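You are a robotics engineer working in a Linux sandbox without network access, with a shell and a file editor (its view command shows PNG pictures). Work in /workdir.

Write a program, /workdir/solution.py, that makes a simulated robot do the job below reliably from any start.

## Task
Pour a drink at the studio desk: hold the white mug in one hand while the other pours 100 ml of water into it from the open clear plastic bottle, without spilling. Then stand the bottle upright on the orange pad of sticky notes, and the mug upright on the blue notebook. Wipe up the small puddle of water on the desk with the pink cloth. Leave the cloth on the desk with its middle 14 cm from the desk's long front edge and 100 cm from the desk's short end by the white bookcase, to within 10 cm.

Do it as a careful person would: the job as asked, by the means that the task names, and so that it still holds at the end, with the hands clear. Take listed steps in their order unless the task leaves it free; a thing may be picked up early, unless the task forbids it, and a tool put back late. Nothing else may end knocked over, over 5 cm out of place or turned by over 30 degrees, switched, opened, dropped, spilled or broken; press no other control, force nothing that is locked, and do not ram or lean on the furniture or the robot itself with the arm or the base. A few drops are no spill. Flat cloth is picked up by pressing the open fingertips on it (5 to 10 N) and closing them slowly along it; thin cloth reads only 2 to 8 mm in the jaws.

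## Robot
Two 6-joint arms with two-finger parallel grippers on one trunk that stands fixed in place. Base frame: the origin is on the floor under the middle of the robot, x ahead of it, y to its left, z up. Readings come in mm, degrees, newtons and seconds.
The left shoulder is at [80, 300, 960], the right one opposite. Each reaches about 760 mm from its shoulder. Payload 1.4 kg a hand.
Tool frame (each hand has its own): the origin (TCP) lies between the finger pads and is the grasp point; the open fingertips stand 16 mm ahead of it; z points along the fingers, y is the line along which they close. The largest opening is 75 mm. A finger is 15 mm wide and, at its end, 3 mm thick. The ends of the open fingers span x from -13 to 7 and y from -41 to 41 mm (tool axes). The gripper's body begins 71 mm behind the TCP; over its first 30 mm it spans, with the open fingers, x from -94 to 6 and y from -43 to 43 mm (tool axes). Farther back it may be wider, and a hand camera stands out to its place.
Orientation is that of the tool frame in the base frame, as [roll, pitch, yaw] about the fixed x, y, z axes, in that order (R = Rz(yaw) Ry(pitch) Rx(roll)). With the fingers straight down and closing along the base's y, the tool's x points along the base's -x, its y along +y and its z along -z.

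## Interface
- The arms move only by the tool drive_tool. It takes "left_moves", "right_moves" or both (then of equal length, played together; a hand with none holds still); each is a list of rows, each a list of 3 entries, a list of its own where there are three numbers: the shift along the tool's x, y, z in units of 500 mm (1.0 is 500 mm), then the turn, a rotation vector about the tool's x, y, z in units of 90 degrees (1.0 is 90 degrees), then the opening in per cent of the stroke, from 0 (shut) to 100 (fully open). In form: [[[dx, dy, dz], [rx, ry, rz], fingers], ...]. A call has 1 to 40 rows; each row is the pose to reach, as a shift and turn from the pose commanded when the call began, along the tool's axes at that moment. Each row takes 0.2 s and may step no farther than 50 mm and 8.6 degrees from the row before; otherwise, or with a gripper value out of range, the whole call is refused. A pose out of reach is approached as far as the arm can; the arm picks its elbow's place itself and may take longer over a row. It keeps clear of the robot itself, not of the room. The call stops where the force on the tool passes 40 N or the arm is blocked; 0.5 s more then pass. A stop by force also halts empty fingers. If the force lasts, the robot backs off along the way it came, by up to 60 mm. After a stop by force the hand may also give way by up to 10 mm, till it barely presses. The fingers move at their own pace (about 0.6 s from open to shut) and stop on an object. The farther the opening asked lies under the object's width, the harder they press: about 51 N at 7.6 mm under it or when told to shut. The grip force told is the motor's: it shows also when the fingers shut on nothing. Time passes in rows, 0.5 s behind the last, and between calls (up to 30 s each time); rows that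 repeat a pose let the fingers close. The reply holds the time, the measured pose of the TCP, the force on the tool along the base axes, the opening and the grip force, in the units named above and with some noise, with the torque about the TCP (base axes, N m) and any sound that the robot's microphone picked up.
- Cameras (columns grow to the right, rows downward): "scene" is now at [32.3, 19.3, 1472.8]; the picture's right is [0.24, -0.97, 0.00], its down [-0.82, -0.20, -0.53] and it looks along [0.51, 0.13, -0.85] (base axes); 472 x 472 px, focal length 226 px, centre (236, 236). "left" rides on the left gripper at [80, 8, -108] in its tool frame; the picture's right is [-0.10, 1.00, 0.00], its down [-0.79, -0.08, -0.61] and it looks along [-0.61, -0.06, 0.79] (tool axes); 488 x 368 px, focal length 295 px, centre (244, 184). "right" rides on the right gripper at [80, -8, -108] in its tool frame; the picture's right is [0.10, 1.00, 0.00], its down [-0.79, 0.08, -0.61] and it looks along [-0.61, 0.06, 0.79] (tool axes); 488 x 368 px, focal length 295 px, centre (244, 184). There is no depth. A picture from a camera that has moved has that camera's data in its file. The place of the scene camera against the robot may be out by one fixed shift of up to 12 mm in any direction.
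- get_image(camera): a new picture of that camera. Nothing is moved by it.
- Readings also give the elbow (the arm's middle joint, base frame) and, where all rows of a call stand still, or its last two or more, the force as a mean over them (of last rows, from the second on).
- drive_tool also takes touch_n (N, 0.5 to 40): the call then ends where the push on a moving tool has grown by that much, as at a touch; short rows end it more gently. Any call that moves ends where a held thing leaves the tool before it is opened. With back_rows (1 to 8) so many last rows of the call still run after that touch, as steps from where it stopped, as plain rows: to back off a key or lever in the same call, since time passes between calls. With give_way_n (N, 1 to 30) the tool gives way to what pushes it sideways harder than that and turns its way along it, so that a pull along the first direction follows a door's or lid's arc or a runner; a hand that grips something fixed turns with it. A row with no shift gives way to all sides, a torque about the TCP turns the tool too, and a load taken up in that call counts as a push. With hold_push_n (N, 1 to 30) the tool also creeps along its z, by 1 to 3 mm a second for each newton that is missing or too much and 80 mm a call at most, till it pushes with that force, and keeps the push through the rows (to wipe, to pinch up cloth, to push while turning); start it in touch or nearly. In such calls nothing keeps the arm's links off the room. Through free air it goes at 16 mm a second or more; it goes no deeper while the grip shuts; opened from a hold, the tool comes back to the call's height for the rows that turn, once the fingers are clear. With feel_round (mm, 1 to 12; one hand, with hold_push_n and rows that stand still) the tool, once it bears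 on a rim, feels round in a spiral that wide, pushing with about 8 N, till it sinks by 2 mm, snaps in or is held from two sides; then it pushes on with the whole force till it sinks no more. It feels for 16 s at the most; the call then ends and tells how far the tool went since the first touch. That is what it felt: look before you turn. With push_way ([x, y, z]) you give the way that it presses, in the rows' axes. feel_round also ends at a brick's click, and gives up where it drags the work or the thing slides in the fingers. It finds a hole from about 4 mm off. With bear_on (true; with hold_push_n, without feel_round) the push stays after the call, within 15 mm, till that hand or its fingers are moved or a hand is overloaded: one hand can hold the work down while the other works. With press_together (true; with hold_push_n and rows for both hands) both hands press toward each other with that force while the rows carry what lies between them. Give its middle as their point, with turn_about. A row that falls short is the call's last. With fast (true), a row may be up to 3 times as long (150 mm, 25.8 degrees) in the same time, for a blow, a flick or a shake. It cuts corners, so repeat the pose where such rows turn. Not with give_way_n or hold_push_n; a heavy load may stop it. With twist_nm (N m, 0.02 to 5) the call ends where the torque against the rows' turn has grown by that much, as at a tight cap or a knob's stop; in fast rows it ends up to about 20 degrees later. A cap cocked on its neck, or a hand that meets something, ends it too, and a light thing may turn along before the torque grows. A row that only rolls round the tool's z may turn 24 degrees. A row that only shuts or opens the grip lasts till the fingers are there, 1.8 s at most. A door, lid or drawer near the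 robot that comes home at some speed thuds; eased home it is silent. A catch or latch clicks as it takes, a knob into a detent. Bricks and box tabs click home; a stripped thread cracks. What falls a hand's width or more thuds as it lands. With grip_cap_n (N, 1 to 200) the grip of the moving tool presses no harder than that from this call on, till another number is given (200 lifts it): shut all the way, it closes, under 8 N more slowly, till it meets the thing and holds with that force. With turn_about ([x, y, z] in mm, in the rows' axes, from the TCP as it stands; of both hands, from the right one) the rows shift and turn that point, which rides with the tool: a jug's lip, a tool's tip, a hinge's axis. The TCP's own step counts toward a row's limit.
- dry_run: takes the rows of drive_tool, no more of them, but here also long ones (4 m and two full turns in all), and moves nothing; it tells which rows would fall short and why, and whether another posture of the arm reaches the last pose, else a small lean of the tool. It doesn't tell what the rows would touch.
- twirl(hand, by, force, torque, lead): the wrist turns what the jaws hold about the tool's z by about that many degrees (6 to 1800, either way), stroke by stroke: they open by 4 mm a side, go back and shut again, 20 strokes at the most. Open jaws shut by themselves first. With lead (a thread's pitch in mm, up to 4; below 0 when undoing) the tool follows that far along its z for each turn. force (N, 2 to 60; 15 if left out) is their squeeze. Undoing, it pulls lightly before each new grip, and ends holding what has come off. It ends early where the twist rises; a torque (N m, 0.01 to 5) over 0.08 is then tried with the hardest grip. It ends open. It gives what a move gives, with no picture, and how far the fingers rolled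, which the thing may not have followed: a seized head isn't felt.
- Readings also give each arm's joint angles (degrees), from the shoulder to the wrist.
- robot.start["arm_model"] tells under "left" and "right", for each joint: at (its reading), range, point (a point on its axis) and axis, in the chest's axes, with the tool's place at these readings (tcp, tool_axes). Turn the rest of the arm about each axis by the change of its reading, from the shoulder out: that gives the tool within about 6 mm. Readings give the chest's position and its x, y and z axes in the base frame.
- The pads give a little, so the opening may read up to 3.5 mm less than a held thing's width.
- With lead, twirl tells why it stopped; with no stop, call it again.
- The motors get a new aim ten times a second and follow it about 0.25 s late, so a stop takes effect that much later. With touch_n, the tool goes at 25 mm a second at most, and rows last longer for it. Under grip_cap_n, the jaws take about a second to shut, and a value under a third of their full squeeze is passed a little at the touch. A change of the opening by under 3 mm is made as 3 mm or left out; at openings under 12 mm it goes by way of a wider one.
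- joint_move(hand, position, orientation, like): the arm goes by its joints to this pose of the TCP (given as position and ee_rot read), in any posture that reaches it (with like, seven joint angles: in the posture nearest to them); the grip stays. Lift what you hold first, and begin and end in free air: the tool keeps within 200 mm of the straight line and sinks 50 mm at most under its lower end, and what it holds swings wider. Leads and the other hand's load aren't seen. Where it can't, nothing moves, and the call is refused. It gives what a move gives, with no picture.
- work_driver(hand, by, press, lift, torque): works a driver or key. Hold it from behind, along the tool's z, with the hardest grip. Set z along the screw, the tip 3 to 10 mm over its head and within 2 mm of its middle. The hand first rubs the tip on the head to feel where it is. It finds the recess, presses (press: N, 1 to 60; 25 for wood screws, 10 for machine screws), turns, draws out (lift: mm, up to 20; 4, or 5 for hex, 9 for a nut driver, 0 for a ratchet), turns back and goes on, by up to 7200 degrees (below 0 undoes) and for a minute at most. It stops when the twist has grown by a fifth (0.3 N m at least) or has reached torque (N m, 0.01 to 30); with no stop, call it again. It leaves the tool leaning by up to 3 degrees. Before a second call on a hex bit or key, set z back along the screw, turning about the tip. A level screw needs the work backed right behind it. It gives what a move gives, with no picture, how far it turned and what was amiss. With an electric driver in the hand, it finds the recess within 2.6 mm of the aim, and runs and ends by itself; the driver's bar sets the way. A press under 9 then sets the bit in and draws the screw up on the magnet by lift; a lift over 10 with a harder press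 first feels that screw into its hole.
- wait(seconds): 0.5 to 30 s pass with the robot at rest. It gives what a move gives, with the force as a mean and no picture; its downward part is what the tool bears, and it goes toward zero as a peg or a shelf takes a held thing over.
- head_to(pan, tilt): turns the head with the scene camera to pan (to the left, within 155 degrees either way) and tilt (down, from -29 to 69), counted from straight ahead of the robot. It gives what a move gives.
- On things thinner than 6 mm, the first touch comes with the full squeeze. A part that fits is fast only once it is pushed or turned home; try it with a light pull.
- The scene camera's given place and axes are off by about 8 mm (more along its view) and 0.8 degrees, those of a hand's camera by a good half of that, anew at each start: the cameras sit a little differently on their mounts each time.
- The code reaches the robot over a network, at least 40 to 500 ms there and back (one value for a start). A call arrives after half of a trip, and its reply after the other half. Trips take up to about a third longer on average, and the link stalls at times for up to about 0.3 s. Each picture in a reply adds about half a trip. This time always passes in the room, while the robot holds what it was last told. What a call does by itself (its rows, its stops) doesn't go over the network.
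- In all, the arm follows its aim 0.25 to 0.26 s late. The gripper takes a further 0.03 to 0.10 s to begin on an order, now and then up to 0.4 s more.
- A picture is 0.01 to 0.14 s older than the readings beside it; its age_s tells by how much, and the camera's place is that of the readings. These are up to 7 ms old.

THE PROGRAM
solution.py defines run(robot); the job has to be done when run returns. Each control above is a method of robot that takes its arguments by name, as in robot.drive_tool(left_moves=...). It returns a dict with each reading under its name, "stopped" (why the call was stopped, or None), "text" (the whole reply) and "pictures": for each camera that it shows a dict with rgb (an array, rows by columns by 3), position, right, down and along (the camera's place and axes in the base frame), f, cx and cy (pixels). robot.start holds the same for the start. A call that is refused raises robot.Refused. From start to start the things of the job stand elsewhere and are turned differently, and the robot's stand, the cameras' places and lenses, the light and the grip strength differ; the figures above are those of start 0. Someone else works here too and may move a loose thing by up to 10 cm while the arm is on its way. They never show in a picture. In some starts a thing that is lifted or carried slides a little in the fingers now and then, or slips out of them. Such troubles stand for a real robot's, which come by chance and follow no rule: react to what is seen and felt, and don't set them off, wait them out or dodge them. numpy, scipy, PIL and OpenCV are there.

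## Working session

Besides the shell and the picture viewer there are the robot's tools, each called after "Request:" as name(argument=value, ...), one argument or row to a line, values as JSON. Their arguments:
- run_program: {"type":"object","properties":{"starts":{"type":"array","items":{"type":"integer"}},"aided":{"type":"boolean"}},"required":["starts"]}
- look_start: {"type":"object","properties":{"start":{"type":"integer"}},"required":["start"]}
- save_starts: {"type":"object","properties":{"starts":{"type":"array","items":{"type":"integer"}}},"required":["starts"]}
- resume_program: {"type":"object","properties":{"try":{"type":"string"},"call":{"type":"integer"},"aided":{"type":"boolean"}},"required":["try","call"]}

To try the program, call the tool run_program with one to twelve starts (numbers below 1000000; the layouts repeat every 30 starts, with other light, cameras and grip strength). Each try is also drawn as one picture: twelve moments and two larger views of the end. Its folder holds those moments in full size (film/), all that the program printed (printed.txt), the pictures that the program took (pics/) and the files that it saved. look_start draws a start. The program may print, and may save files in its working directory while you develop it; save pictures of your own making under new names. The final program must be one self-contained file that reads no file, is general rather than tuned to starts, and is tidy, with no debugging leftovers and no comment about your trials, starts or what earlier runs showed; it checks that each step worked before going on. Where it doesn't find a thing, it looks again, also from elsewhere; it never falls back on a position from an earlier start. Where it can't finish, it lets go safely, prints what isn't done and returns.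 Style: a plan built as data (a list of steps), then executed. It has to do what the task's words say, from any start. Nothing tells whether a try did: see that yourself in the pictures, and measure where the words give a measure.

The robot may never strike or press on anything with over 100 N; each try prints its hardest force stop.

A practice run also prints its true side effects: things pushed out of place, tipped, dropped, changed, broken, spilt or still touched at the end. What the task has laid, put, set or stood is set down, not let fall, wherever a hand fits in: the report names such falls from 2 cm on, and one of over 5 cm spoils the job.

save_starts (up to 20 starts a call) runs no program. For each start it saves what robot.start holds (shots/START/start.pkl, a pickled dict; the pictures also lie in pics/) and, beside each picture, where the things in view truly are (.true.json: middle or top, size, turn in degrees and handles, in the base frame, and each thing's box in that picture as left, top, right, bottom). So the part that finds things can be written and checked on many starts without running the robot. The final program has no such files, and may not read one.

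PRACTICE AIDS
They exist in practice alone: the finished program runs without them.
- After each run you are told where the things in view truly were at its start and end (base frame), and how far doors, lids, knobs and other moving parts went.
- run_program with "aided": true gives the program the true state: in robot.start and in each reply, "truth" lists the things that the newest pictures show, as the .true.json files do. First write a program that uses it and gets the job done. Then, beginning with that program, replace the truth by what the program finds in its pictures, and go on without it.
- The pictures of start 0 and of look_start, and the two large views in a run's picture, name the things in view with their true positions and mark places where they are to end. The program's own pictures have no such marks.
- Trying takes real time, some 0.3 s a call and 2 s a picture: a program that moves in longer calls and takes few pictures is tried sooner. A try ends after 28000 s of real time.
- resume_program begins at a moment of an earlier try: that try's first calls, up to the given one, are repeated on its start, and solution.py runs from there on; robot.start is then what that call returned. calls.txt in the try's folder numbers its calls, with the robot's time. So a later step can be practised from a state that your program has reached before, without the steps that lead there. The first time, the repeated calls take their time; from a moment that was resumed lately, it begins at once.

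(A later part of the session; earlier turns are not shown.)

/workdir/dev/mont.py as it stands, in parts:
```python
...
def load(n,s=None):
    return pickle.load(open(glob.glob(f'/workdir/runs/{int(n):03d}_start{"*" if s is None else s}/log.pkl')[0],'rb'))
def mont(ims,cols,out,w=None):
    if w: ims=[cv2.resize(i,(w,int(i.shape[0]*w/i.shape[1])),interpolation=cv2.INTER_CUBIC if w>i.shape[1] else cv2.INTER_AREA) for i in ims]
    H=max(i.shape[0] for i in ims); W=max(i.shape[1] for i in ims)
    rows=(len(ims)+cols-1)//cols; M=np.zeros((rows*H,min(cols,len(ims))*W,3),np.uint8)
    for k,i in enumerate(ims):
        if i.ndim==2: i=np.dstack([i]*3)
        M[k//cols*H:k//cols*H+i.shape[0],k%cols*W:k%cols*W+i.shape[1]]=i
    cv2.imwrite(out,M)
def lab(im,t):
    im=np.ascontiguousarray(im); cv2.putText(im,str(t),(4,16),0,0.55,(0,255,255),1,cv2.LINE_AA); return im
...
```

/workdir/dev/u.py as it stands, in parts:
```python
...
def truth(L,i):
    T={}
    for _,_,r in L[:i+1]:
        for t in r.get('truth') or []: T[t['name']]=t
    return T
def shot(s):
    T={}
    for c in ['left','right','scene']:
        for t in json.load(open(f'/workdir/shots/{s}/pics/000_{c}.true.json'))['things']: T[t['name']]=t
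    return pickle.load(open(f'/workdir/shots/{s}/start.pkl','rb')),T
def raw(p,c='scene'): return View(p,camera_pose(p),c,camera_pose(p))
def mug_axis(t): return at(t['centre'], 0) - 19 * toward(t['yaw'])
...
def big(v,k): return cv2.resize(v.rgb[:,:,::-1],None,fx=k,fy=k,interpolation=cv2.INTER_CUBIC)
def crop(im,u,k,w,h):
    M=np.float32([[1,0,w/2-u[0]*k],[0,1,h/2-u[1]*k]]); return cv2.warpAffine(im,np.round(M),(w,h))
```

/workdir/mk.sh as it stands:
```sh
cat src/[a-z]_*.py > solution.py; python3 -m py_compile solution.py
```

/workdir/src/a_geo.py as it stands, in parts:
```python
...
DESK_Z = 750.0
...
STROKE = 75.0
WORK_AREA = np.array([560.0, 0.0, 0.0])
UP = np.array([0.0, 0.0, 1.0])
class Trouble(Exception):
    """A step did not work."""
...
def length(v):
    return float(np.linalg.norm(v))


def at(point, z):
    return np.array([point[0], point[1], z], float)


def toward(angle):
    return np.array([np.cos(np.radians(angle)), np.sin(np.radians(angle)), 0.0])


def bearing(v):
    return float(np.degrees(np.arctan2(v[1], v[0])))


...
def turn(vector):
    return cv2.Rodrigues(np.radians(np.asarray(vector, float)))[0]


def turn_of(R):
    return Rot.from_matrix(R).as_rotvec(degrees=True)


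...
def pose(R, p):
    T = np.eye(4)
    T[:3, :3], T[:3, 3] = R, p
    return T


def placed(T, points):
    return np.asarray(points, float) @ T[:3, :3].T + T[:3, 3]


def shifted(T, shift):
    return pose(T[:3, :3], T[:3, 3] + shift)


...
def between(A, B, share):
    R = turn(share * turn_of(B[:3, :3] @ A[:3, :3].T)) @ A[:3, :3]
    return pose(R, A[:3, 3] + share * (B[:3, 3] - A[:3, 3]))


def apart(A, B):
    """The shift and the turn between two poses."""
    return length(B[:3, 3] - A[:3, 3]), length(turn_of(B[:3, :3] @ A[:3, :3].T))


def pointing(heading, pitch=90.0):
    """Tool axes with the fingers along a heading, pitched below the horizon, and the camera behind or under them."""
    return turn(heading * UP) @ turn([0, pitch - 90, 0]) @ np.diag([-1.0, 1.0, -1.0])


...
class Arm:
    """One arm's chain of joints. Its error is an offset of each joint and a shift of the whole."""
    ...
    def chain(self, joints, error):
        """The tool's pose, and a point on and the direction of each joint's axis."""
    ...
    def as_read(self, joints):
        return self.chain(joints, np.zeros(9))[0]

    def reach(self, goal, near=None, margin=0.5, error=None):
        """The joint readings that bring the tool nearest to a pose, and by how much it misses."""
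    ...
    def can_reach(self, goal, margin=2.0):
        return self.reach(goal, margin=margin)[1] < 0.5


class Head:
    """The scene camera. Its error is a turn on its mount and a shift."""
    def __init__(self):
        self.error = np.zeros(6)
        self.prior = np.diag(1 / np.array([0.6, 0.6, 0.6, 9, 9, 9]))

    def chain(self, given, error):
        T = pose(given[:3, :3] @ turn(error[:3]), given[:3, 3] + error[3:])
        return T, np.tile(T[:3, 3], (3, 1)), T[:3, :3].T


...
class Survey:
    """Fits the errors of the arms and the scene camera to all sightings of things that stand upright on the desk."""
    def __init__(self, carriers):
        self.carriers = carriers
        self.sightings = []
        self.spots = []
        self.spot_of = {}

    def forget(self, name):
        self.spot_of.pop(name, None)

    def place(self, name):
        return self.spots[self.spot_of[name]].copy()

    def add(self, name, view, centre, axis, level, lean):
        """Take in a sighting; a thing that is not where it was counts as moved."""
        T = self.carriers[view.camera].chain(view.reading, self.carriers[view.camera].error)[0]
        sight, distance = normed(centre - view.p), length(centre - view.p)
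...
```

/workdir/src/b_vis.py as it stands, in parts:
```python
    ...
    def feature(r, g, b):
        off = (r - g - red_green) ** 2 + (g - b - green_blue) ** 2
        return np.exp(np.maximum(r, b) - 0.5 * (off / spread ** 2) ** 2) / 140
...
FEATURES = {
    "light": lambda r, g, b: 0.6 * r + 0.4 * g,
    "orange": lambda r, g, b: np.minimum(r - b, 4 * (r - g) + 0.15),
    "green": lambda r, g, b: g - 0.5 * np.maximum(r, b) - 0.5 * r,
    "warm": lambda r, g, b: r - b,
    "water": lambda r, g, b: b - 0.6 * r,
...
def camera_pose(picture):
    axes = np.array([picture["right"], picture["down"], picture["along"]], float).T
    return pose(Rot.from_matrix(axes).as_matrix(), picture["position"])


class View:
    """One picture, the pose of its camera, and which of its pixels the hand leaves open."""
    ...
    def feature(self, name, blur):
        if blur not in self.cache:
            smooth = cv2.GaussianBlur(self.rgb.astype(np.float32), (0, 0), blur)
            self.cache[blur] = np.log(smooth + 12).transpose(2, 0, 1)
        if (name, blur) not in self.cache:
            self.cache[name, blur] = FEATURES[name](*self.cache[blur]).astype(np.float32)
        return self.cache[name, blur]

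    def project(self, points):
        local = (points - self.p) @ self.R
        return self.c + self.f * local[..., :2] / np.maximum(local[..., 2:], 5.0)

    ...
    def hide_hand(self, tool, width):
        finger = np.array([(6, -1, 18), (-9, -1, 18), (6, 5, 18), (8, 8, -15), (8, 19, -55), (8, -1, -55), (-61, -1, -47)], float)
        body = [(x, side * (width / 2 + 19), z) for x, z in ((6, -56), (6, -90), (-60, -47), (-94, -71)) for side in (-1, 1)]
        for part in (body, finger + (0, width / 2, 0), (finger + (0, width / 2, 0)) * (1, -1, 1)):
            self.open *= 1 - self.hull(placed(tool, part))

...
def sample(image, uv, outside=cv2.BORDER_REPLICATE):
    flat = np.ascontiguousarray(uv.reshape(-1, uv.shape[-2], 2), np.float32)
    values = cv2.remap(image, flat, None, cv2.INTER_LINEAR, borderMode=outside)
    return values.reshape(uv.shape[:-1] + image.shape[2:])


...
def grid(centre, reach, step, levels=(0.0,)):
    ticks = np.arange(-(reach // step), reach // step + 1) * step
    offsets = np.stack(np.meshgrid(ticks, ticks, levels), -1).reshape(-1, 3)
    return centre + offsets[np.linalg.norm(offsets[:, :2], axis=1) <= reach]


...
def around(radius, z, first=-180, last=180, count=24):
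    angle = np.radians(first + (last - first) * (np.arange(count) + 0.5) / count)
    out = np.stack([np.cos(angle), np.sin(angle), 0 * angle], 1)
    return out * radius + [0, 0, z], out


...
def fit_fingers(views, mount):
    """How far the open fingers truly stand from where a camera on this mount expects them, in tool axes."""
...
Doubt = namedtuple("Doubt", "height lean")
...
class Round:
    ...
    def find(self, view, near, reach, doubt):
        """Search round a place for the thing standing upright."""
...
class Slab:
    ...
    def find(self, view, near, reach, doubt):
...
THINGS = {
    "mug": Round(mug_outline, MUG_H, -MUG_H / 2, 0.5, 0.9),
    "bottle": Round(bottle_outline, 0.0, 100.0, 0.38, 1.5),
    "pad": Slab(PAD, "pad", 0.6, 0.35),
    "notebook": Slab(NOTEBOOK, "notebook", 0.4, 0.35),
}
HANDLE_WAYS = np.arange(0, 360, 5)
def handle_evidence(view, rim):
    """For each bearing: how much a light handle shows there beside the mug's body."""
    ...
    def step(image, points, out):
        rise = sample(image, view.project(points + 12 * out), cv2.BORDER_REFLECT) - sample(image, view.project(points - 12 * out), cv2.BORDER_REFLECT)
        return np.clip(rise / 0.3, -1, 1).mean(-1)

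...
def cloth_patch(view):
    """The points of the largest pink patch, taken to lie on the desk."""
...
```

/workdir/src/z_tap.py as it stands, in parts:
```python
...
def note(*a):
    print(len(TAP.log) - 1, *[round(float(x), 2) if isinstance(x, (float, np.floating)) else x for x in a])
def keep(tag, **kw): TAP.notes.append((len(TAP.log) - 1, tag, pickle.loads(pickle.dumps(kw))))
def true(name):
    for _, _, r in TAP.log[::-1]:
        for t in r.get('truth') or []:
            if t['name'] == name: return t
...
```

View /workdir/v/m.png

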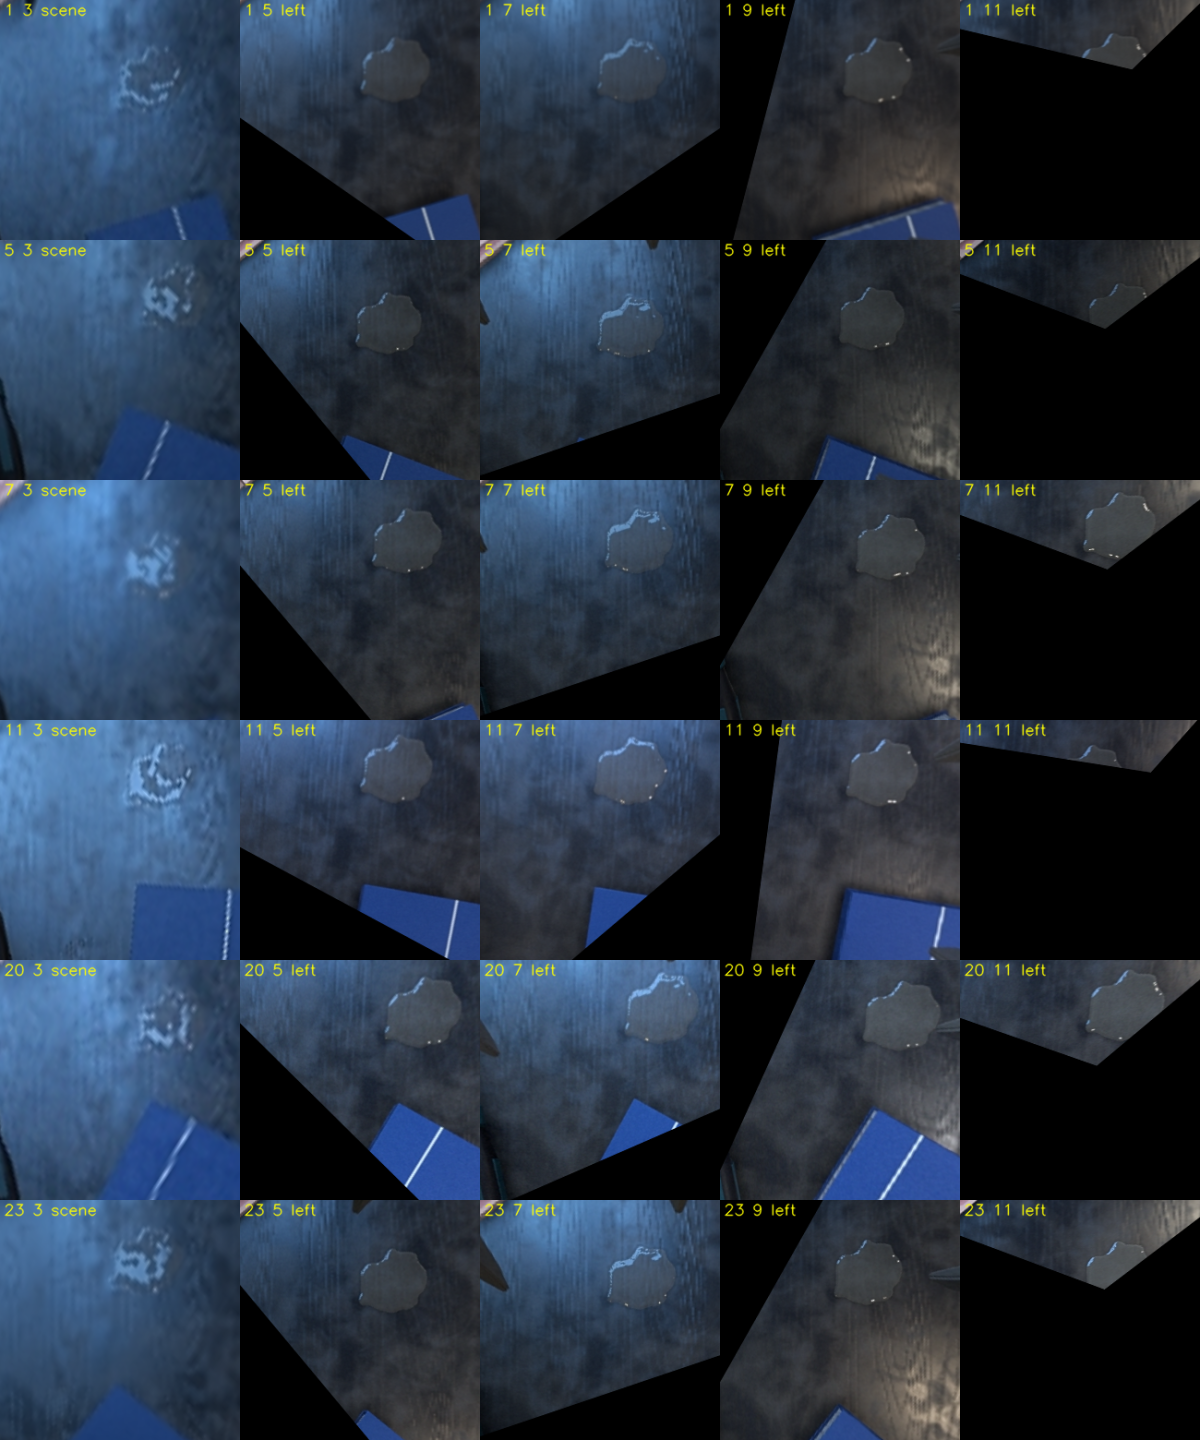

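```bash
cd /workdir; cat > /tmp/p2.py <<'E'
exec(open('/workdir/dev/u.py').read())
FEATURES['red']=lambda r,g,b: 0.7*r+0.3*g
RADII=np.arange(18,54,1.5); WAYS=around(1,0,count=36)[1]
def puddle_evidence(view, centres, con=0.07):
    uv=view.project(centres[:,None,None]+WAYS[:,None]*RADII[:,None]).reshape(len(centres),-1,2)
    shape=(len(centres),len(WAYS),len(RADII))
    light=view.feature('red',0.8)
    bare=view.open*(cv2.dilate(view.feature('light',1.0),np.ones((5,5)))<np.median(light)+0.75)
    v=sample(light,uv).reshape(shape); seen=sample(bare,uv,cv2.BORDER_CONSTANT).reshape(shape)
    fall=np.clip((v[...,:-2]-v[...,2:])/con,-1,1)*np.minimum.accumulate(seen,-1)[...,2:]
    best=fall[:,0]
    for k in range(1,len(WAYS)):
        p=np.pad(best,((0,0),(2,2)),constant_values=-99)
        best=fall[:,k]+np.max([p[:,i:i+best.shape[1]]-c for i,c in enumerate((0.5,0.15,0,0.15,0.5))],0)
    rough=np.abs(np.diff(v[...,:5],axis=1)).mean((1,2))
    return best.max(1)/len(WAYS), rough
ims=[]
for s in [1,5,7,11,20,23]:
    L=load(4,s); T=truth(L,len(L)); D=pose(turn(-45*UP),at(T['desk side leaf'].get('top') or T['desk side leaf']['centre'],750))
    P0=placed(D,(-605,215,0)); C=grid(P0,330,6.); tot=0
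    for i in [5,7,9]:
        r=L[i-1][2]; v=raw(L[i][2]['pictures']['left'],'left'); tool=pose(Rot.from_euler('xyz',r['left_ee_rot'],degrees=True).as_matrix(),r['left_position']); v.hide_hand(tool,75)
        t=time.time(); e,ro=puddle_evidence(v,C); t=time.time()-t; tot=tot+e
        near=np.linalg.norm(C-P0,axis=1)<45; far=np.linalg.norm(C-P0,axis=1)>70
        a=np.argmax(e*near); b=np.argmax(e*far)
        print(s,i,round(bearing(v.R[:,2])),v.p.round(),'%.2f r%.3f | %.2f r%.3f'%(e[a],ro[a],e[b],ro[b]),placed(np.linalg.inv(D),C[a])[:2],placed(np.linalg.inv(D),C[b])[:2],'%.1fs'%t)
    print('  sum %.2f %.2f'%((tot*near).max()/3,(tot*far).max()/3))
E
python3 /tmp/p2.py
```

```text
1 5 10 [ 337.  386. 1093.] 0.86 r0.014 | 0.87 r0.053 [-605.  215.] [-477.7    2.9] 1.7s
1 7 80 [ 434.  296. 1084.] 0.76 r0.019 | 0.76 r0.106 [-605.  215.] [-800.2   19.8] 0.9s
1 9 -60 [ 389.  502. 1086.] 0.86 r0.019 | 0.75 r0.064 [-600.8  219.2] [-592.3   83.5] 1.4s
  sum 0.82 0.67
5 5 -6 [ 303.  310. 1094.] 0.93 r0.023 | 0.87 r0.092 [-609.2  202.3] [-511.7  -22.6] 0.9s
5 7 64 [ 373.  199. 1085.] 0.64 r0.049 | 0.81 r0.092 [-605.   189.5] [-842.6   70.8] 1.1s
5 9 -74 [ 382.  406. 1088.] 0.86 r0.018 | 0.83 r0.068 [-605.   206.5] [-745.   -69.3] 0.9s
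  sum 0.78 0.69
7 5 -5 [ 301.  309. 1093.] 0.89 r0.035 | 0.81 r0.049 [-588.  232.] [-668.6  151.4] 0.9s
7 7 64 [ 372.  199. 1084.] 0.67 r0.046 | 0.82 r0.051 [-626.2  176.8] [-825.6   79.2] 1.3s
7 9 -75 [ 380.  407. 1086.] 0.83 r0.025 | 0.84 r0.084 [-588.   223.5] [-783.2   19.8] 0.9s
  sum 0.77 0.66
11 5 17 [ 308.  410. 1093.] 0.84 r0.018 | 0.75 r0.035 [-600.8  236.2] [-596.5  138.6] 1.3s
11 7 86 [ 413.  331. 1084.] 0.65 r0.021 | 0.76 r0.107 [-605.   240.5] [-812.9   66.5] 0.9s
11 9 -53 [ 345.  530. 1085.] 0.78 r0.015 | 0.79 r0.043 [-592.3  236.2] [-524.4  414.4] 1.3s
  sum 0.73 0.72
20 5 1 [ 345.  336. 1088.] 0.87 r0.028 | 0.82 r0.054 [-571.1  240.5] [-448.    32.6] 0.9s
20 7 69 [ 415.  228. 1082.] 0.71 r0.037 | 0.80 r0.081 [-592.3  176.8] [-795.9  100.4] 0.9s
20 9 -69 [ 406.  439. 1087.] 0.87 r0.018 | 0.80 r0.069 [-571.1  232. ] [-745.   -18.3] 0.9s
  sum 0.76 0.68
23 5 -5 [ 300.  311. 1093.] 0.91 r0.017 | 0.78 r0.034 [-605.   206.5] [-706.8  282.9] 1.4s
23 7 64 [ 372.  198. 1083.] 0.68 r0.031 | 0.85 r0.074 [-596.5  206.5] [-829.9   75. ] 0.9s
23 9 -75 [ 382.  409. 1086.] 0.91 r0.027 | 0.86 r0.071 [-609.2  219.2] [-380.1  355. ] 1.3s
  sum 0.77 0.64
```

```bash
cd /workdir; cat > /tmp/p3.py <<'E'
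exec(open('/workdir/dev/u.py').read())
ims=[]
for s,i in [(1,5),(1,9),(11,9),(7,5)]:
    L=load(4,s); T=truth(L,len(L)); D=pose(turn(-45*UP),at(T['desk side leaf'].get('top') or T['desk side leaf']['centre'],750))
    v=raw(L[i][2]['pictures']['left'],'left'); u=v.project(placed(D,(-600,222,0)))
    im=np.clip(big(v,1).astype(float)*2,0,255).astype(np.uint8)
    ims.append(lab(im,s))
    ims.append(crop(np.clip(big(v,4).astype(float)*2.2,0,255).astype(np.uint8),u,4,488,368))
mont(ims,4,'/workdir/v/m.png',400)
E
python3 /tmp/p3.py
```

```text
(no output)
```

View /workdir/v/m.png

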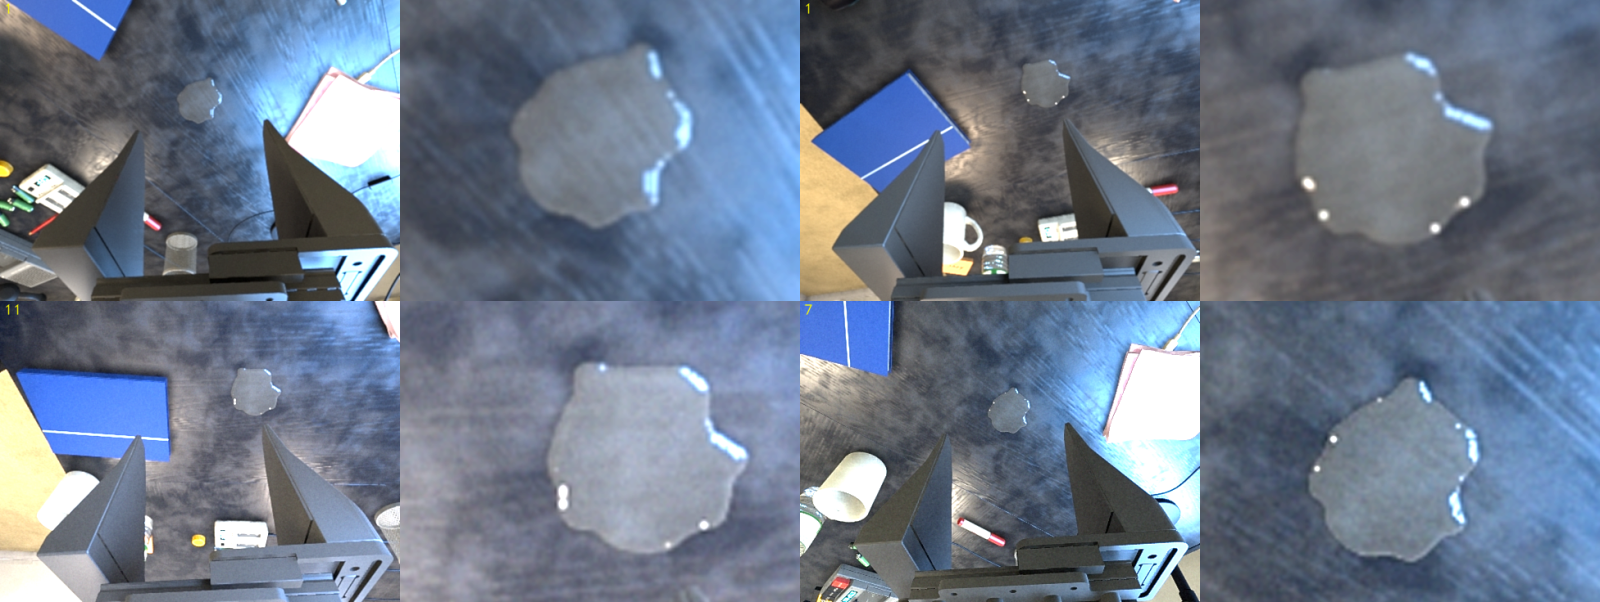

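```bash
cd /workdir; cat > /tmp/p2.py <<'E'
exec(open('/workdir/dev/u.py').read())
FEATURES['red']=lambda r,g,b: 0.7*r+0.3*g
RADII=np.arange(9,56,1.5); WAYS=around(1,0,count=36)[1]
def puddle_evidence(view, centres, con=0.08):
    uv=view.project(centres[:,None,None]+WAYS[:,None]*RADII[:,None]).reshape(len(centres),-1,2)
    shape=(len(centres),len(WAYS),len(RADII))
    v=sample(view.feature('red',0.7),uv).reshape(shape); seen=sample(view.open,uv,cv2.BORDER_CONSTANT).reshape(shape)
    drop=v[...,:-2]-v[...,2:]
    sharp=drop[...,3:-3]-np.maximum(0,0.5*(drop[...,:-6]+drop[...,6:]))
    rough=np.cumsum(np.minimum(np.abs(drop[...,:-6]),0.15),-1)/np.arange(1,len(RADII)-7)
    gain=(np.clip(np.minimum(sharp,drop[...,3:-3])/con,-1,1)-rough/con)*seen[...,4:-4]
    gain=gain[...,4:]
    best=gain[:,0]
    for k in range(1,len(WAYS)):
        p=np.pad(best,((0,0),(3,3)),constant_values=-99)
        best=gain[:,k]+np.max([p[:,i:i+best.shape[1]]-c for i,c in enumerate((0.9,0.4,0.1,0,0.1,0.4,0.9))],0)
    return best.max(1)/len(WAYS), rough[...,8].mean(1)
ims=[]
for s in [1,5,7,11,20,23]:
    L=load(4,s); T=truth(L,len(L)); D=pose(turn(-45*UP),at(T['desk side leaf'].get('top') or T['desk side leaf']['centre'],750))
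    P0=placed(D,(-605,215,0)); C=grid(P0,330,7.); tot=0; o=''
    for i in [5,7,9]:
        r=L[i-1][2]; v=raw(L[i][2]['pictures']['left'],'left'); tool=pose(Rot.from_euler('xyz',r['left_ee_rot'],degrees=True).as_matrix(),r['left_position']); v.hide_hand(tool,75)
        t=time.time(); e,ro=puddle_evidence(v,C); t=time.time()-t; tot=tot+e
        near=np.linalg.norm(C-P0,axis=1)<45; far=np.linalg.norm(C-P0,axis=1)>70
        a=np.argmax(e*near); b=np.argmax(e*far)
        o+=' | %.2f %.2f %s'%(e[a],e[b],placed(np.linalg.inv(D),C[b])[:2].round())
    print(s,o,'  sum %.2f %.2f'%((tot*near).max()/3,(tot*far).max()/3),'%.1fs'%t)
E
python3 /tmp/p2.py
```

```text
1  | 0.66 0.40 [-838.  289.] | 0.59 0.32 [-719.  388.] | 0.67 0.22 [-367.  -13.]   sum 0.63 0.17 1.2s
5  | 0.62 0.31 [-714.  363.] | 0.51 0.34 [-714.  363.] | 0.63 0.32 [-640.   52.]   sum 0.53 0.24 1.0s
7  | 0.62 0.43 [-318.   96.] | 0.48 0.31 [-719.  398.] | 0.67 0.42 [-318.   86.]   sum 0.56 0.26 1.2s
11  | 0.59 0.31 [-843.  334.] | 0.58 0.36 [-630.   91.] | 0.65 0.36 [-466.   57.]   sum 0.58 0.27 1.0s
20  | 0.56 0.38 [-595.  106.] | 0.48 0.29 [-595.  116.] | 0.62 0.30 [-556.  156.]   sum 0.54 0.24 1.1s
23  | 0.66 0.32 [-709.  378.] | 0.59 0.35 [-486.  373.] | 0.62 0.33 [-694.  -52.]   sum 0.56 0.22 1.0s
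```

```bash
cd /workdir; cat > src/c_rig.py <<'E'


# ---------------------------------------------------------------- the robot

FRICTION = np.array([0.2, 0.55, 0.4, 0.36, 0.32, 0.34])
COMPLIANCE = np.array([0.72, 0.72, 0.72, 2.9, 5.7, 5.7])
ROW_TIME, ROW_LIMIT, CALL_ROWS = 0.2, (48.0, 8.2), 40


class Link:
    """The robot and its latest readings."""

    def __init__(self, robot):
        self.robot, self.reply = robot, robot.start

    def call(self, name, **arguments):
        try:
            reply = getattr(self.robot, name)(**arguments)
        except self.robot.Refused as refusal:
            raise Trouble(f"{name} was refused: {refusal}") from refusal
        if "left_joint angles" in reply:
            self.reply = reply
        return reply

    def picture(self, camera):
        return self.call("get_image", camera=camera)["pictures"][camera]


class Hand:
    """Moves and pictures in true poses. The motors' aim leads the soft joints by their friction and their sag."""

    def __init__(self, link, name):
        self.link, self.name = link, name
        self.arm = Arm(link.reply, name)
        self.aim = self.joints
        self.opening = 100.0
        self.bear(0.0)
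        R = Rot.from_euler("xyz", link.reply[name + "_ee_rot"], degrees=True).as_matrix()
        self.given_mount = np.linalg.inv(pose(R, link.reply[name + "_position"])) @ camera_pose(link.reply["pictures"][name])
        self.mount = self.given_mount

    @property
    def joints(self):
        return np.array(self.link.reply[self.name + "_joint angles"])[Arm.TURNING]

    @property
    def tool(self):
        return self.arm.tool(self.joints)

    @property
    def width(self):
        return self.link.reply[self.name + "_width"]

    def view_of(self, picture):
        joints = self.arm.reach(camera_pose(picture) @ np.linalg.inv(self.given_mount), self.joints, -5, np.zeros(9))[0]
        view = View(picture, self.arm.tool(joints) @ self.mount, self.name, joints)
        view.hide_hand(self.arm.tool(joints), self.width)
        return view

    def look(self):
        return self.view_of(self.link.picture(self.name))

    def bear(self, weight, point=(0.0, 0.0, 0.0)):
        """From the next move on, hold up a weight (N) at a point of the tool; below 0, press down with it."""
        self.weight, self.weight_point, self.trim = weight, point, np.zeros(6)

    def sag(self, joints):
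        T, points, axes = self.arm.chain(joints, self.arm.error)
        torques = (axes * np.cross(placed(T, self.weight_point) - points, self.weight * UP)).sum(1) / 1000
        return COMPLIANCE * torques + self.trim

    def paced(self, path, speed):
        """Joint readings along a path, one for each row, gently started and ended."""
        poses = [self.arm.as_read(joints) for joints in path]
        way = np.cumsum([0] + [max(*np.multiply(apart(A, B), (1, 5.8)), 1e-6) for A, B in zip(poses, poses[1:])])
        count = int(np.ceil(way[-1] * np.pi / 2 / (ROW_TIME * speed)))
        marks = way[-1] * (1 - np.cos(np.pi * np.arange(1, count + 1) / count)) / 2
        return np.column_stack([np.interp(marks, way, column) for column in np.transpose(path)])

    def follow(self, path, speed=180.0, touching=False):
        """Drive through a list of joint readings, after taking up any change of the load."""
        start = last = self.joints
        slack = self.aim - start - self.sag(start)
        lead = np.clip(slack, -FRICTION, FRICTION)
        ramp = int(np.abs(slack - lead).max() / 0.35)
        aims = list(np.linspace(self.aim, self.aim - slack + lead, ramp + 1)[1:])
        for joints in self.paced([start, *path, *[start] * (len(path) == 0)], speed):
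            lead = np.clip(lead + 8 * (joints - last), -FRICTION, FRICTION)
            aims.append(joints + lead + self.sag(joints))
            last = joints
        self.drive(np.clip(aims, self.arm.range[:, 0] + 0.1, self.arm.range[:, 1] - 0.1))
        if touching:
            return
        slack = self.aim - self.joints - self.sag(self.joints)
        miss = slack - np.where(np.abs(last - start) > 0.3, lead, np.clip(slack, -FRICTION, FRICTION))
        if self.weight:
            self.trim = np.clip(self.trim + 0.7 * miss, -3, 3)
        else:
            self.aim = self.aim - np.sign(miss) * np.maximum(np.abs(miss) - 0.25, 0.3 * np.abs(miss))

    def drive(self, aims):
        poses = [self.arm.as_read(self.aim)]
        for goal in map(self.arm.as_read, aims):
            last, count = poses[-1], int(1 + max(np.divide(apart(poses[-1], goal), ROW_LIMIT)))
            poses += [between(last, goal, (k + 1) / count) for k in range(count)]
        self.aim = aims[-1]
        for first in range(0, len(poses) - 1, CALL_ROWS):
            steps = np.linalg.inv(poses[first]) @ poses[first + 1:first + 1 + CALL_ROWS]
            rows = [[(step[:3, 3] / 500).tolist(), (turn_of(step[:3, :3]) / 90).tolist(), self.opening] for step in steps]
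            stopped = self.link.call("drive_tool", **{self.name + "_moves": rows})["stopped"]
            if stopped:
                self.aim = self.joints + self.sag(self.joints)
                raise Trouble(f"the {self.name} arm stopped: {stopped}")

    def move(self, *poses, **options):
        """Drive the tool on straight lines through poses."""
        path, last = [self.joints], self.tool
        for goal in poses:
            count = int(1 + max(np.divide(apart(last, goal), (25, 5))))
            for k in range(count):
                joints, miss = self.arm.reach(between(last, goal, (k + 1) / count), path[-1])
                path.append(joints)
            if miss > 6:
                raise Trouble(f"a pose is out of the {self.name} arm's reach")
            last = goal
        self.follow(path[1:], **options)

    def settle(self, *poses, within=2.0, **options):
        """Move, and make up for what the soft joints leave undone."""
        self.move(*poses, **options)
        for _ in range(2):
            if max(np.multiply(apart(self.tool, poses[-1]), (1, 2))) > within:
                self.move(poses[-1], speed=60)

    def swing(self, goal, **options):
        """Go to a pose by turning all joints evenly."""
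        self.follow(np.linspace(self.joints, self.arm.reach(goal, self.joints)[0], 13)[1:], **options)

    def fingers(self, *widths, **options):
        """Open or close the fingers through widths, one a row."""
        rows = [[[0, 0, 0], [0, 0, 0], float(np.clip(100 * width / STROKE, 0, 100))] for width in widths]
        self.opening = rows[-1][2]
        self.link.call("drive_tool", **{self.name + "_moves": rows}, **options)
E
cat >> src/b_vis.py <<'E'


def puddle_evidence(view, centres):
    """For each place on the desk: how well a smooth patch with a sharp, closed edge shows round it."""
    radii, ways, contrast = np.arange(9, 56, 1.5), around(1, 0, count=36)[1], 0.08
    uv = view.project(centres[:, None, None] + ways[:, None] * radii[:, None]).reshape(len(centres), -1, 2)
    light = sample(view.feature("light", 0.7), uv).reshape(-1, len(ways), len(radii))
    seen = sample(view.open, uv, cv2.BORDER_CONSTANT).reshape(light.shape)
    drop = light[..., :-2] - light[..., 2:]
    edge = drop[..., 3:-3] - np.maximum(0, (drop[..., :-6] + drop[..., 6:]) / 2)
    rough = np.cumsum(np.minimum(np.abs(drop[..., :-6]), 0.15), -1) / np.arange(1, edge.shape[-1] + 1)
    gain = ((np.clip(edge / contrast, -1, 1) - rough / contrast) * seen[..., 4:-4])[..., 4:]
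    best = gain[:, 0]
    for way in range(1, len(ways)):
        padded = np.pad(best, ((0, 0), (3, 3)), constant_values=-99)
        best = gain[:, way] + np.max([padded[:, k:k + best.shape[1]] - 0.1 * (k - 3) ** 2 for k in range(7)], 0)
    return best.max(1) / len(ways)
E
cat > /tmp/lay.py <<'E'
exec(open('/workdir/dev/u.py').read())
rows=[]
for s in range(30):
    st,T=shot(s); leaf=T.get('desk side leaf'); A={h:Arm(st,h) for h in ('left','right')}
    D=pose(turn(leaf['yaw']*UP) if leaf and 'yaw' in leaf else turn(-45*UP),at(leaf.get('top') or leaf['centre'],750))
    if s<2: print(leaf)
    f=lambda p: placed(np.linalg.inv(D),at(p,750))[:2]
    m=mug_axis(T['mug']); b=T['water bottle']['centre']; p=T['sticky notes']['centre']; n=T['blue notebook']['centre']
    rows.append(np.r_[f(m),f(b),f(p),f(n),f(A['left'].foot),f(A['right'].foot),bearing(D[:3,0])])
R=np.array(rows); print('mug,bottle,pad,nb,lfoot,rfoot,yaw'); print(R.min(0).round()); print(R.mean(0).round()); print(R.max(0).round())
E
python3 /tmp/lay.py
```

```text
{'name': 'desk side leaf', 'top': [750.0, -198.0, 750.0], 'size': [1120.0, 250.0], 'yaw': -45.0}
{'name': 'desk side leaf', 'top': [785.0, -163.0, 750.0], 'size': [1120.0, 250.0], 'yaw': -45.0}
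mug,bottle,pad,nb,lfoot,rfoot,yaw
[-460. -112. -302.  -83. -205. -100. -634.  -63. -890. -186. -466. -610.  -45.]
[-384.   -6. -206.   -5.  -88.  -25. -597.   -3. -863. -132. -439. -557.  -45.]
[-331.  106. -101.   94.   40.   87. -544.   46. -790.  -85. -366. -510.  -45.]
```

```bash
cd /workdir; python3 - <<'E'
s=open('src/a_geo.py').read()
s=s.replace('''        self.spot_of = {}

    def forget(self, name):
        self.spot_of.pop(name, None)

    def place(self, name):
        return self.spots[self.spot_of[name]].copy()
''','''        self.spot_of = {}
        self.expected = {}

    def expect(self, name, place):
        """A thing has been moved; it should now stand about here."""
        self.spot_of.pop(name, None)
        self.expected[name] = place

    def place(self, name):
        return np.array(self.spots[self.spot_of[name]] if name in self.spot_of else self.expected.get(name, WORK_AREA))
''')
s=s.replace('''        self.prior = np.diag(1 / np.array([0.6, 0.6, 0.6, 9, 9, 9]))
''','''        self.prior = np.diag(1 / np.array([0.6, 0.6, 0.6, 9, 9, 9]))

    def view_of(self, picture):
        given = camera_pose(picture)
        return View(picture, self.chain(given, self.error)[0], "scene", given)
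''')
open('src/a_geo.py','w').write(s)
E
cat > src/d_job.py <<'E'


# ---------------------------------------------------------------- the job

TIPS = np.array([0.0, 0.0, 16.0])


class Job:
    def __init__(self, robot):
        self.link = Link(robot)
        self.left, self.right, self.head = Hand(self.link, "left"), Hand(self.link, "right"), Head()
        self.survey = Survey({"left": self.left.arm, "right": self.right.arm, "scene": self.head})
        self.axes = {}
        self.handle = np.zeros(len(HANDLE_WAYS))
        self.held = {}

    # ------------------------------------------------------------ looking

    def doubt(self, camera):
        if camera == "scene":
            return Doubt(2, 1)
        known = sum(seen.camera == camera for seen in self.survey.sightings)
        return Doubt(12, 4) if known == 0 else Doubt(6, 3) if known < 3 else Doubt(4, 2)

    def sight(self, view, name, reach):
        """Look for a thing standing on the desk, and take it into the survey."""
        thing = THINGS[name]
        level = DESK_Z + thing.origin
        fit = thing.find(view, at(self.survey.place(name), level), reach, self.doubt(view.camera))
        keep("sight", name=name, fit=tuple(fit), T=pose(view.R, view.p), camera=view.camera)
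        if fit.score < thing.least:
            return False
        spot = self.survey.spot_of.get(name)
        evidence = handle_evidence(view, fit.centre) if name == "mug" else 0
        self.survey.add(name, view, fit.centre, fit.axes[:, 2], level, 30.0 if view.camera == "scene" else thing.lean)
        moved = self.survey.spot_of[name] != spot
        if name == "mug":
            self.handle = evidence + (0 if moved else self.handle)
        self.axes[name] = fit.axes
        return True

    def park(self, hand):
        way = 25 if hand is self.left else -35
        hand.swing(pose(pointing(way), hand.arm.foot + 300 * toward(way) + 1000 * UP))

    def look_round(self):
        self.park(self.left)
        self.park(self.right)
        self.link.call("head_to", pan=0, tilt=45)
        self.scene = picture = self.link.picture("scene")
        for name in THINGS:
            if not self.sight(self.head.view_of(picture), name, 450):
                raise Trouble(f"the {name} was not found")

    def lookout(self, hand, name, aside=0.0):
        """A pose high over the desk from which the hand's camera sees a thing."""
        foot, place = hand.arm.foot, at(self.survey.place(name), 0)
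        way = bearing(place - foot)
        back = max(90 if name == "mug" else 170, length(place - foot) - 430)
        pitch = 80 if name == "mug" else 60
        return pose(pointing(way + aside, pitch), at(place - back * toward(way + aside), 1010))

    def learn_hand(self, hand, name):
        """Find the fingers against their camera, and the arm's errors from a few looks at a thing."""
        pictures = [self.link.picture(hand.name)]
        for aside in (-25, 25, 0):
            hand.swing(self.lookout(hand, name, aside))
            pictures.append(self.link.picture(hand.name))
        shift, score = fit_fingers([View(picture, camera_pose(picture), hand.name, None) for picture in pictures], hand.given_mount)
        note("fingers", hand.name, shift, score)
        hand.mount = shifted(hand.given_mount, -shift)
        for picture in pictures[1:]:
            for other in (name, "mug" if name == "bottle" else "bottle"):
                self.sight(hand.view_of(picture), other, 120 if other == name else 30)
        note("error", hand.arm.error)


def run(robot):
    job = Job(robot)
    L = job.left
    job.look_round()
    job.learn_hand(L, "mug")
    views = []
    for way, turned in ((0, -50), (20, -30), (35, 0)):
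        L.swing(pose(pointing(way + turned), L.arm.foot + 340 * toward(way + 12) + 1000 * UP))
        views.append(L.look())
        job.sight(views[-1], "notebook", 30)
    places = grid(L.arm.foot + 380 * toward(15) + DESK_Z * UP, 300, 7.0)
    ev = np.mean([puddle_evidence(view, places) for view in views], 0)
    puddle = places[np.argmax(ev)]
    note("puddle", puddle, ev.max(), ev[np.linalg.norm(places - puddle, axis=1) > 70].max())
    patch = cloth_patch(views[-1])
    cloth = patch.mean(0)
    note("cloth", cloth, len(patch) * 16, true("pink microfibre cloth"))
    way = bearing(cloth - L.arm.foot)
    spot = cloth - min(25, max(0, length(at(cloth, 0) - L.arm.foot) - 490)) * toward(way)
    pitch = next(p for p in range(90, 40, -5) if L.arm.can_reach(pose(pointing(way, p), at(spot, DESK_Z + 60))))
    R = pointing(way, pitch)
    tips = lambda p, z: pose(R, at(p, DESK_Z + z) - R @ TIPS)
    L.swing(tips(spot - 60 * toward(way), 150))
    L.look()
    L.settle(tips(spot, 35))
    note("hover", pitch, L.tool[:3, 3] - tips(spot, 35)[:3, 3], robot.log[-1][2]["left_ft_force"])
    L.look()
    L.move(tips(spot, 5), speed=60, touching=True)
    note("down", placed(L.tool, TIPS), robot.log[-1][2]["left_ft_force"])
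    L.bear(-7, TIPS)
    L.move(tips(spot, 3), speed=60, touching=True)
    job.link.call("wait", seconds=0.6)
    note("pressed", placed(L.tool, TIPS), robot.log[-1][2]["left_ft_force"])
    L.look()
    L.fingers(*np.linspace(70, 0, 15), 0, 0, 0)
    note("shut", L.width, placed(L.tool, TIPS), robot.log[-1][2]["left_ft_force"])
    L.look()
    L.bear(0)
    L.move(tips(spot, 60), speed=80)
    L.look()
    R = pointing(way)
    L.move(tips(spot - 60 * toward(way), 190), speed=120)
    note("up", L.width, true("pink microfibre cloth"))
    L.look(); job.link.picture("scene")
    R = pointing(bearing(puddle - L.arm.foot))
    L.move(tips(puddle, 190))
    L.look(); job.link.picture("scene")
    note("over", L.width, true("pink microfibre cloth"))
    L.move(tips(puddle, 12), speed=100, touching=True)
    L.bear(-4, TIPS)
    L.move(tips(puddle, 8), speed=60, touching=True)
    L.look(); job.link.picture("scene")
    note("wipe", placed(L.tool, TIPS), robot.log[-1][2]["left_ft_force"], true("pink microfibre cloth"))
    L.move(*[tips(puddle + min(30, a / 10) * toward(a), 8) for a in range(30, 900, 30)], tips(puddle, 8), speed=70, touching=True)
    note("wiped", L.width, placed(L.tool, TIPS), robot.log[-1][2]["left_ft_force"])
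    L.look()
    L.bear(0)
    L.move(tips(puddle, 200), speed=120)
    L.look()
    L.swing(pose(pointing(-50), L.arm.foot + 340 * toward(12) + 1000 * UP))
    L.look(); job.link.picture("scene")
    L.move(tips(puddle + 90 * toward(0), 200), tips(puddle + 90 * toward(0), 15), speed=120, touching=True)
    L.fingers(30, 60, 75, 75)
    L.move(tips(puddle + 90 * toward(0), 250), speed=120)
    L.swing(pose(pointing(-50), L.arm.foot + 340 * toward(12) + 1000 * UP))
    L.look(); job.link.picture("scene")
E
sh mk.sh
```

```text
(no output)
```

Request:
run_program(
  starts=[0],
  aided=true,
)

```text
start 0: the program ran to its end; ended at 62 s after 30 calls; force stops 0; side effects: microfibre cloth is still touched; microfibre cloth was laid on the spill, not wiped over it; picture: runs/007_start0/film.png
truly, at the start (base frame, mm): mug middle [552.0, 83.0, 797.0], turned -36.0 degrees; water bottle middle [556.0, -87.0, 856.0], turned -129.0 degrees; sticky notes middle [677.0, -265.0, 755.0], turned -46.0 degrees; blue notebook middle [321.0, 206.0, 758.0], turned 178.0 degrees; pink microfibre cloth middle [481.0, 629.0, 756.0], its own corners [[393.0, 558.0, 752.0], [403.0, 554.0, 754.0], [404.0, 554.0, 757.0], [399.0, 569.0, 763.0]], 28% lying open; desk side leaf top [750.0, -198.0, 750.0], turned -45.0 degrees; notebook cover middle [321.0, 206.0, 767.0], turned to -0.0 degrees (shut 0.0, open 178.0); ratchet screwdriver middle [259.0, 434.0, 768.0], turned -123.0 degrees; fourth encoder knob middle [243.0, 644.0, 870.0], turned to -0.0 degrees (shut -140.0, open 140.0); fifteenth encoder knob middle [177.0, 615.0, 828.0], turned to -0.0 degrees (shut -140.0, open 140.0); seventh encoder knob middle [209.0, 646.0, 856.0], turned to -0.0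 degrees (shut -140.0, open 140.0); third encoder knob middle [225.0, 662.0, 870.0], turned to -0.0 degrees (shut -140.0, open 140.0); battery charger middle [735.0, 127.0, 765.0], turned -45.0 degrees; knob controller middle [199.0, 654.0, 832.0], turned -46.0 degrees; fourteenth encoder knob middle [159.0, 633.0, 828.0], turned to -0.0 degrees (shut -140.0, open 140.0); tenth encoder knob middle [175.0, 649.0, 842.0], turned to -0.0 degrees (shut -140.0, open 140.0)
truly, at the end (base frame, mm): mug middle [552.0, 83.0, 797.0], turned -36.0 degrees; water bottle middle [556.0, -87.0, 856.0], turned -129.0 degrees; sticky notes middle [677.0, -265.0, 755.0], turned -46.0 degrees; blue notebook middle [321.0, 206.0, 758.0], turned 178.0 degrees; pink microfibre cloth middle [475.0, 622.0, 789.0], its own corners [[387.0, 571.0, 790.0], [406.0, 552.0, 809.0], [407.0, 552.0, 816.0], [404.0, 569.0, 826.0]], 17% lying open; desk side leaf top [750.0, -198.0, 750.0], turned -45.0 degrees; spare lead plug middle [401.0, 610.0, 753.0], turned 58.0 degrees; controller cord middle [421.0, 715.0, 778.0]; bit case lid middle [255.0, 516.0, 763.0], turned to -0.0 degrees (shut 0.0, open 150.0); bit case middle [255.0, 516.0, 756.0], turned -72.0 degrees; knob controller middle [199.0, 654.0, 832.0], turned -46.0 degrees; spare white lead middle [509.0, 856.0, 752.0]; ratchet screwdriver middle [259.0, 434.0, 768.0], turned -123.0 degrees; second speaker stand middle [791.0, 688.0, 919.0], turned -45.0 degrees; spare lead plug middle [556.0, 997.0, 753.0], turned -11.0 degrees; notebook cover middle [321.0, 206.0, 767.0], turned to -0.0 degrees (shut 0.0, open 178.0)
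truly, parts that move: notebook cover turns from 0 (shut) to 178 (open) degrees: -0 at the start, -0 to -0 on the way, -0 at the end; fourth encoder knob turns from -140 (shut) to 140 (open) degrees: -0 at the start, -0 to -0 on the way, -0 at the end; fifteenth encoder knob turns from -140 (shut) to 140 (open) degrees: -0 at the start, -0 to -0 on the way, -0 at the end; seventh encoder knob turns from -140 (shut) to 140 (open) degrees: -0 at the start, -0 to -0 on the way, -0 at the end; third encoder knob turns from -140 (shut) to 140 (open) degrees: -0 at the start, -0 to -0 on the way, -0 at the end; fourteenth encoder knob turns from -140 (shut) to 140 (open) degrees: -0 at the start, -0 to -0 on the way, -0 at the end; tenth encoder knob turns from -140 (shut) to 140 (open) degrees: -0 at the start, -0 to -0 on the way, -0 at the end; second encoder knob turns from -140 (shut) to 140 (open) degrees: -0 at the start, -0 to -0 on the way, -0 at the end
11 fingers left [-4.4  4.7  6.5] 0.48
11 error [-0.1 -0.  -0.  -1.2  0.6 -0.6 -5.7 -2.6 -2.4]
17 puddle [483.2 377.4 750. ] 0.59 0.27
17 cloth [475.1 626.8 760. ] 21520 {'name': 'pink microfibre cloth', 'centre': [481.0, 629.0, 756.0], 'corners': [[564.0, 702.0, 754.0], [418.0, 717.0, 756.0], [393.0, 558.0, 752.0], [546.0, 545.0, 770.0]], 'top_z': 770.0, 'own_corners': [[393.0, 558.0, 752.0], [403.0, 554.0, 754.0], [404.0, 554.0, 757.0], [399.0, 569.0, 763.0]], 'lies_open': 0.28}
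21 hover 80 [ 0.1 -0.7  0. ] [-3.1, -2.5, -0.2]
23 down [456.2 612.2 758.8] [-1.3, -0.9, 2.4]
25 pressed [455.5 611.3 754.2] [-4.9, -3.4, 8.7]
27 shut 8.1 [456.5 612.5 754.6] [-0.8, 1.2, 9.6]
Traceback (most recent call last):
  File "solution.py", line 978, in run
    try: _run(TAP)
         ~~~~^^^^^
  File "solution.py", line 929, in run
    L.move(tips(spot - 60 * toward(way), 190), speed=120)
    ~~~~~~^^^^^^^^^^^^^^^^^^^^^^^^^^^^^^^^^^^^^^^^^^^^^^^
  File "solution.py", line 791, in move
    raise Trouble(f"a pose is out of the {self.name} arm's reach")
<run_path>.Trouble: a pose is out of the left arm's reach
```

```bash
cd /workdir; python3 dev/mont.py 7 left 4 400 "range(17,31)"; python3 - <<'E'
exec(open('/workdir/dev/u.py').read())
st,T=shot(0); A=Arm(st,'left'); print(A.range.tolist())
for z in (770,800,840,880,920,960,1000,1040,1080):
    print(z,[max([p for p in range(90,0,-5) if A.can_reach(pose(pointing(0,p),at(A.foot+r*toward(0),z)))]+[0]) for r in range(250,700,50)])
E
```

```text
6
[[-148.0, 173.0], [-88.0, 118.0], [2.0, 175.0], [-88.0, 88.0], [2.0, 178.0], [-118.0, 118.0]]
770 [90, 90, 90, 90, 90, 85, 75, 60, 50]
800 [90, 90, 90, 90, 90, 85, 75, 60, 50]
840 [90, 90, 90, 90, 90, 80, 70, 60, 45]
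880 [90, 90, 90, 90, 90, 80, 70, 55, 45]
920 [90, 90, 90, 90, 85, 75, 65, 55, 45]
960 [90, 90, 90, 90, 80, 70, 60, 50, 40]
1000 [90, 90, 85, 80, 75, 65, 55, 45, 35]
1040 [85, 80, 80, 75, 70, 60, 50, 40, 30]
1080 [75, 75, 70, 70, 60, 55, 45, 35, 25]
```

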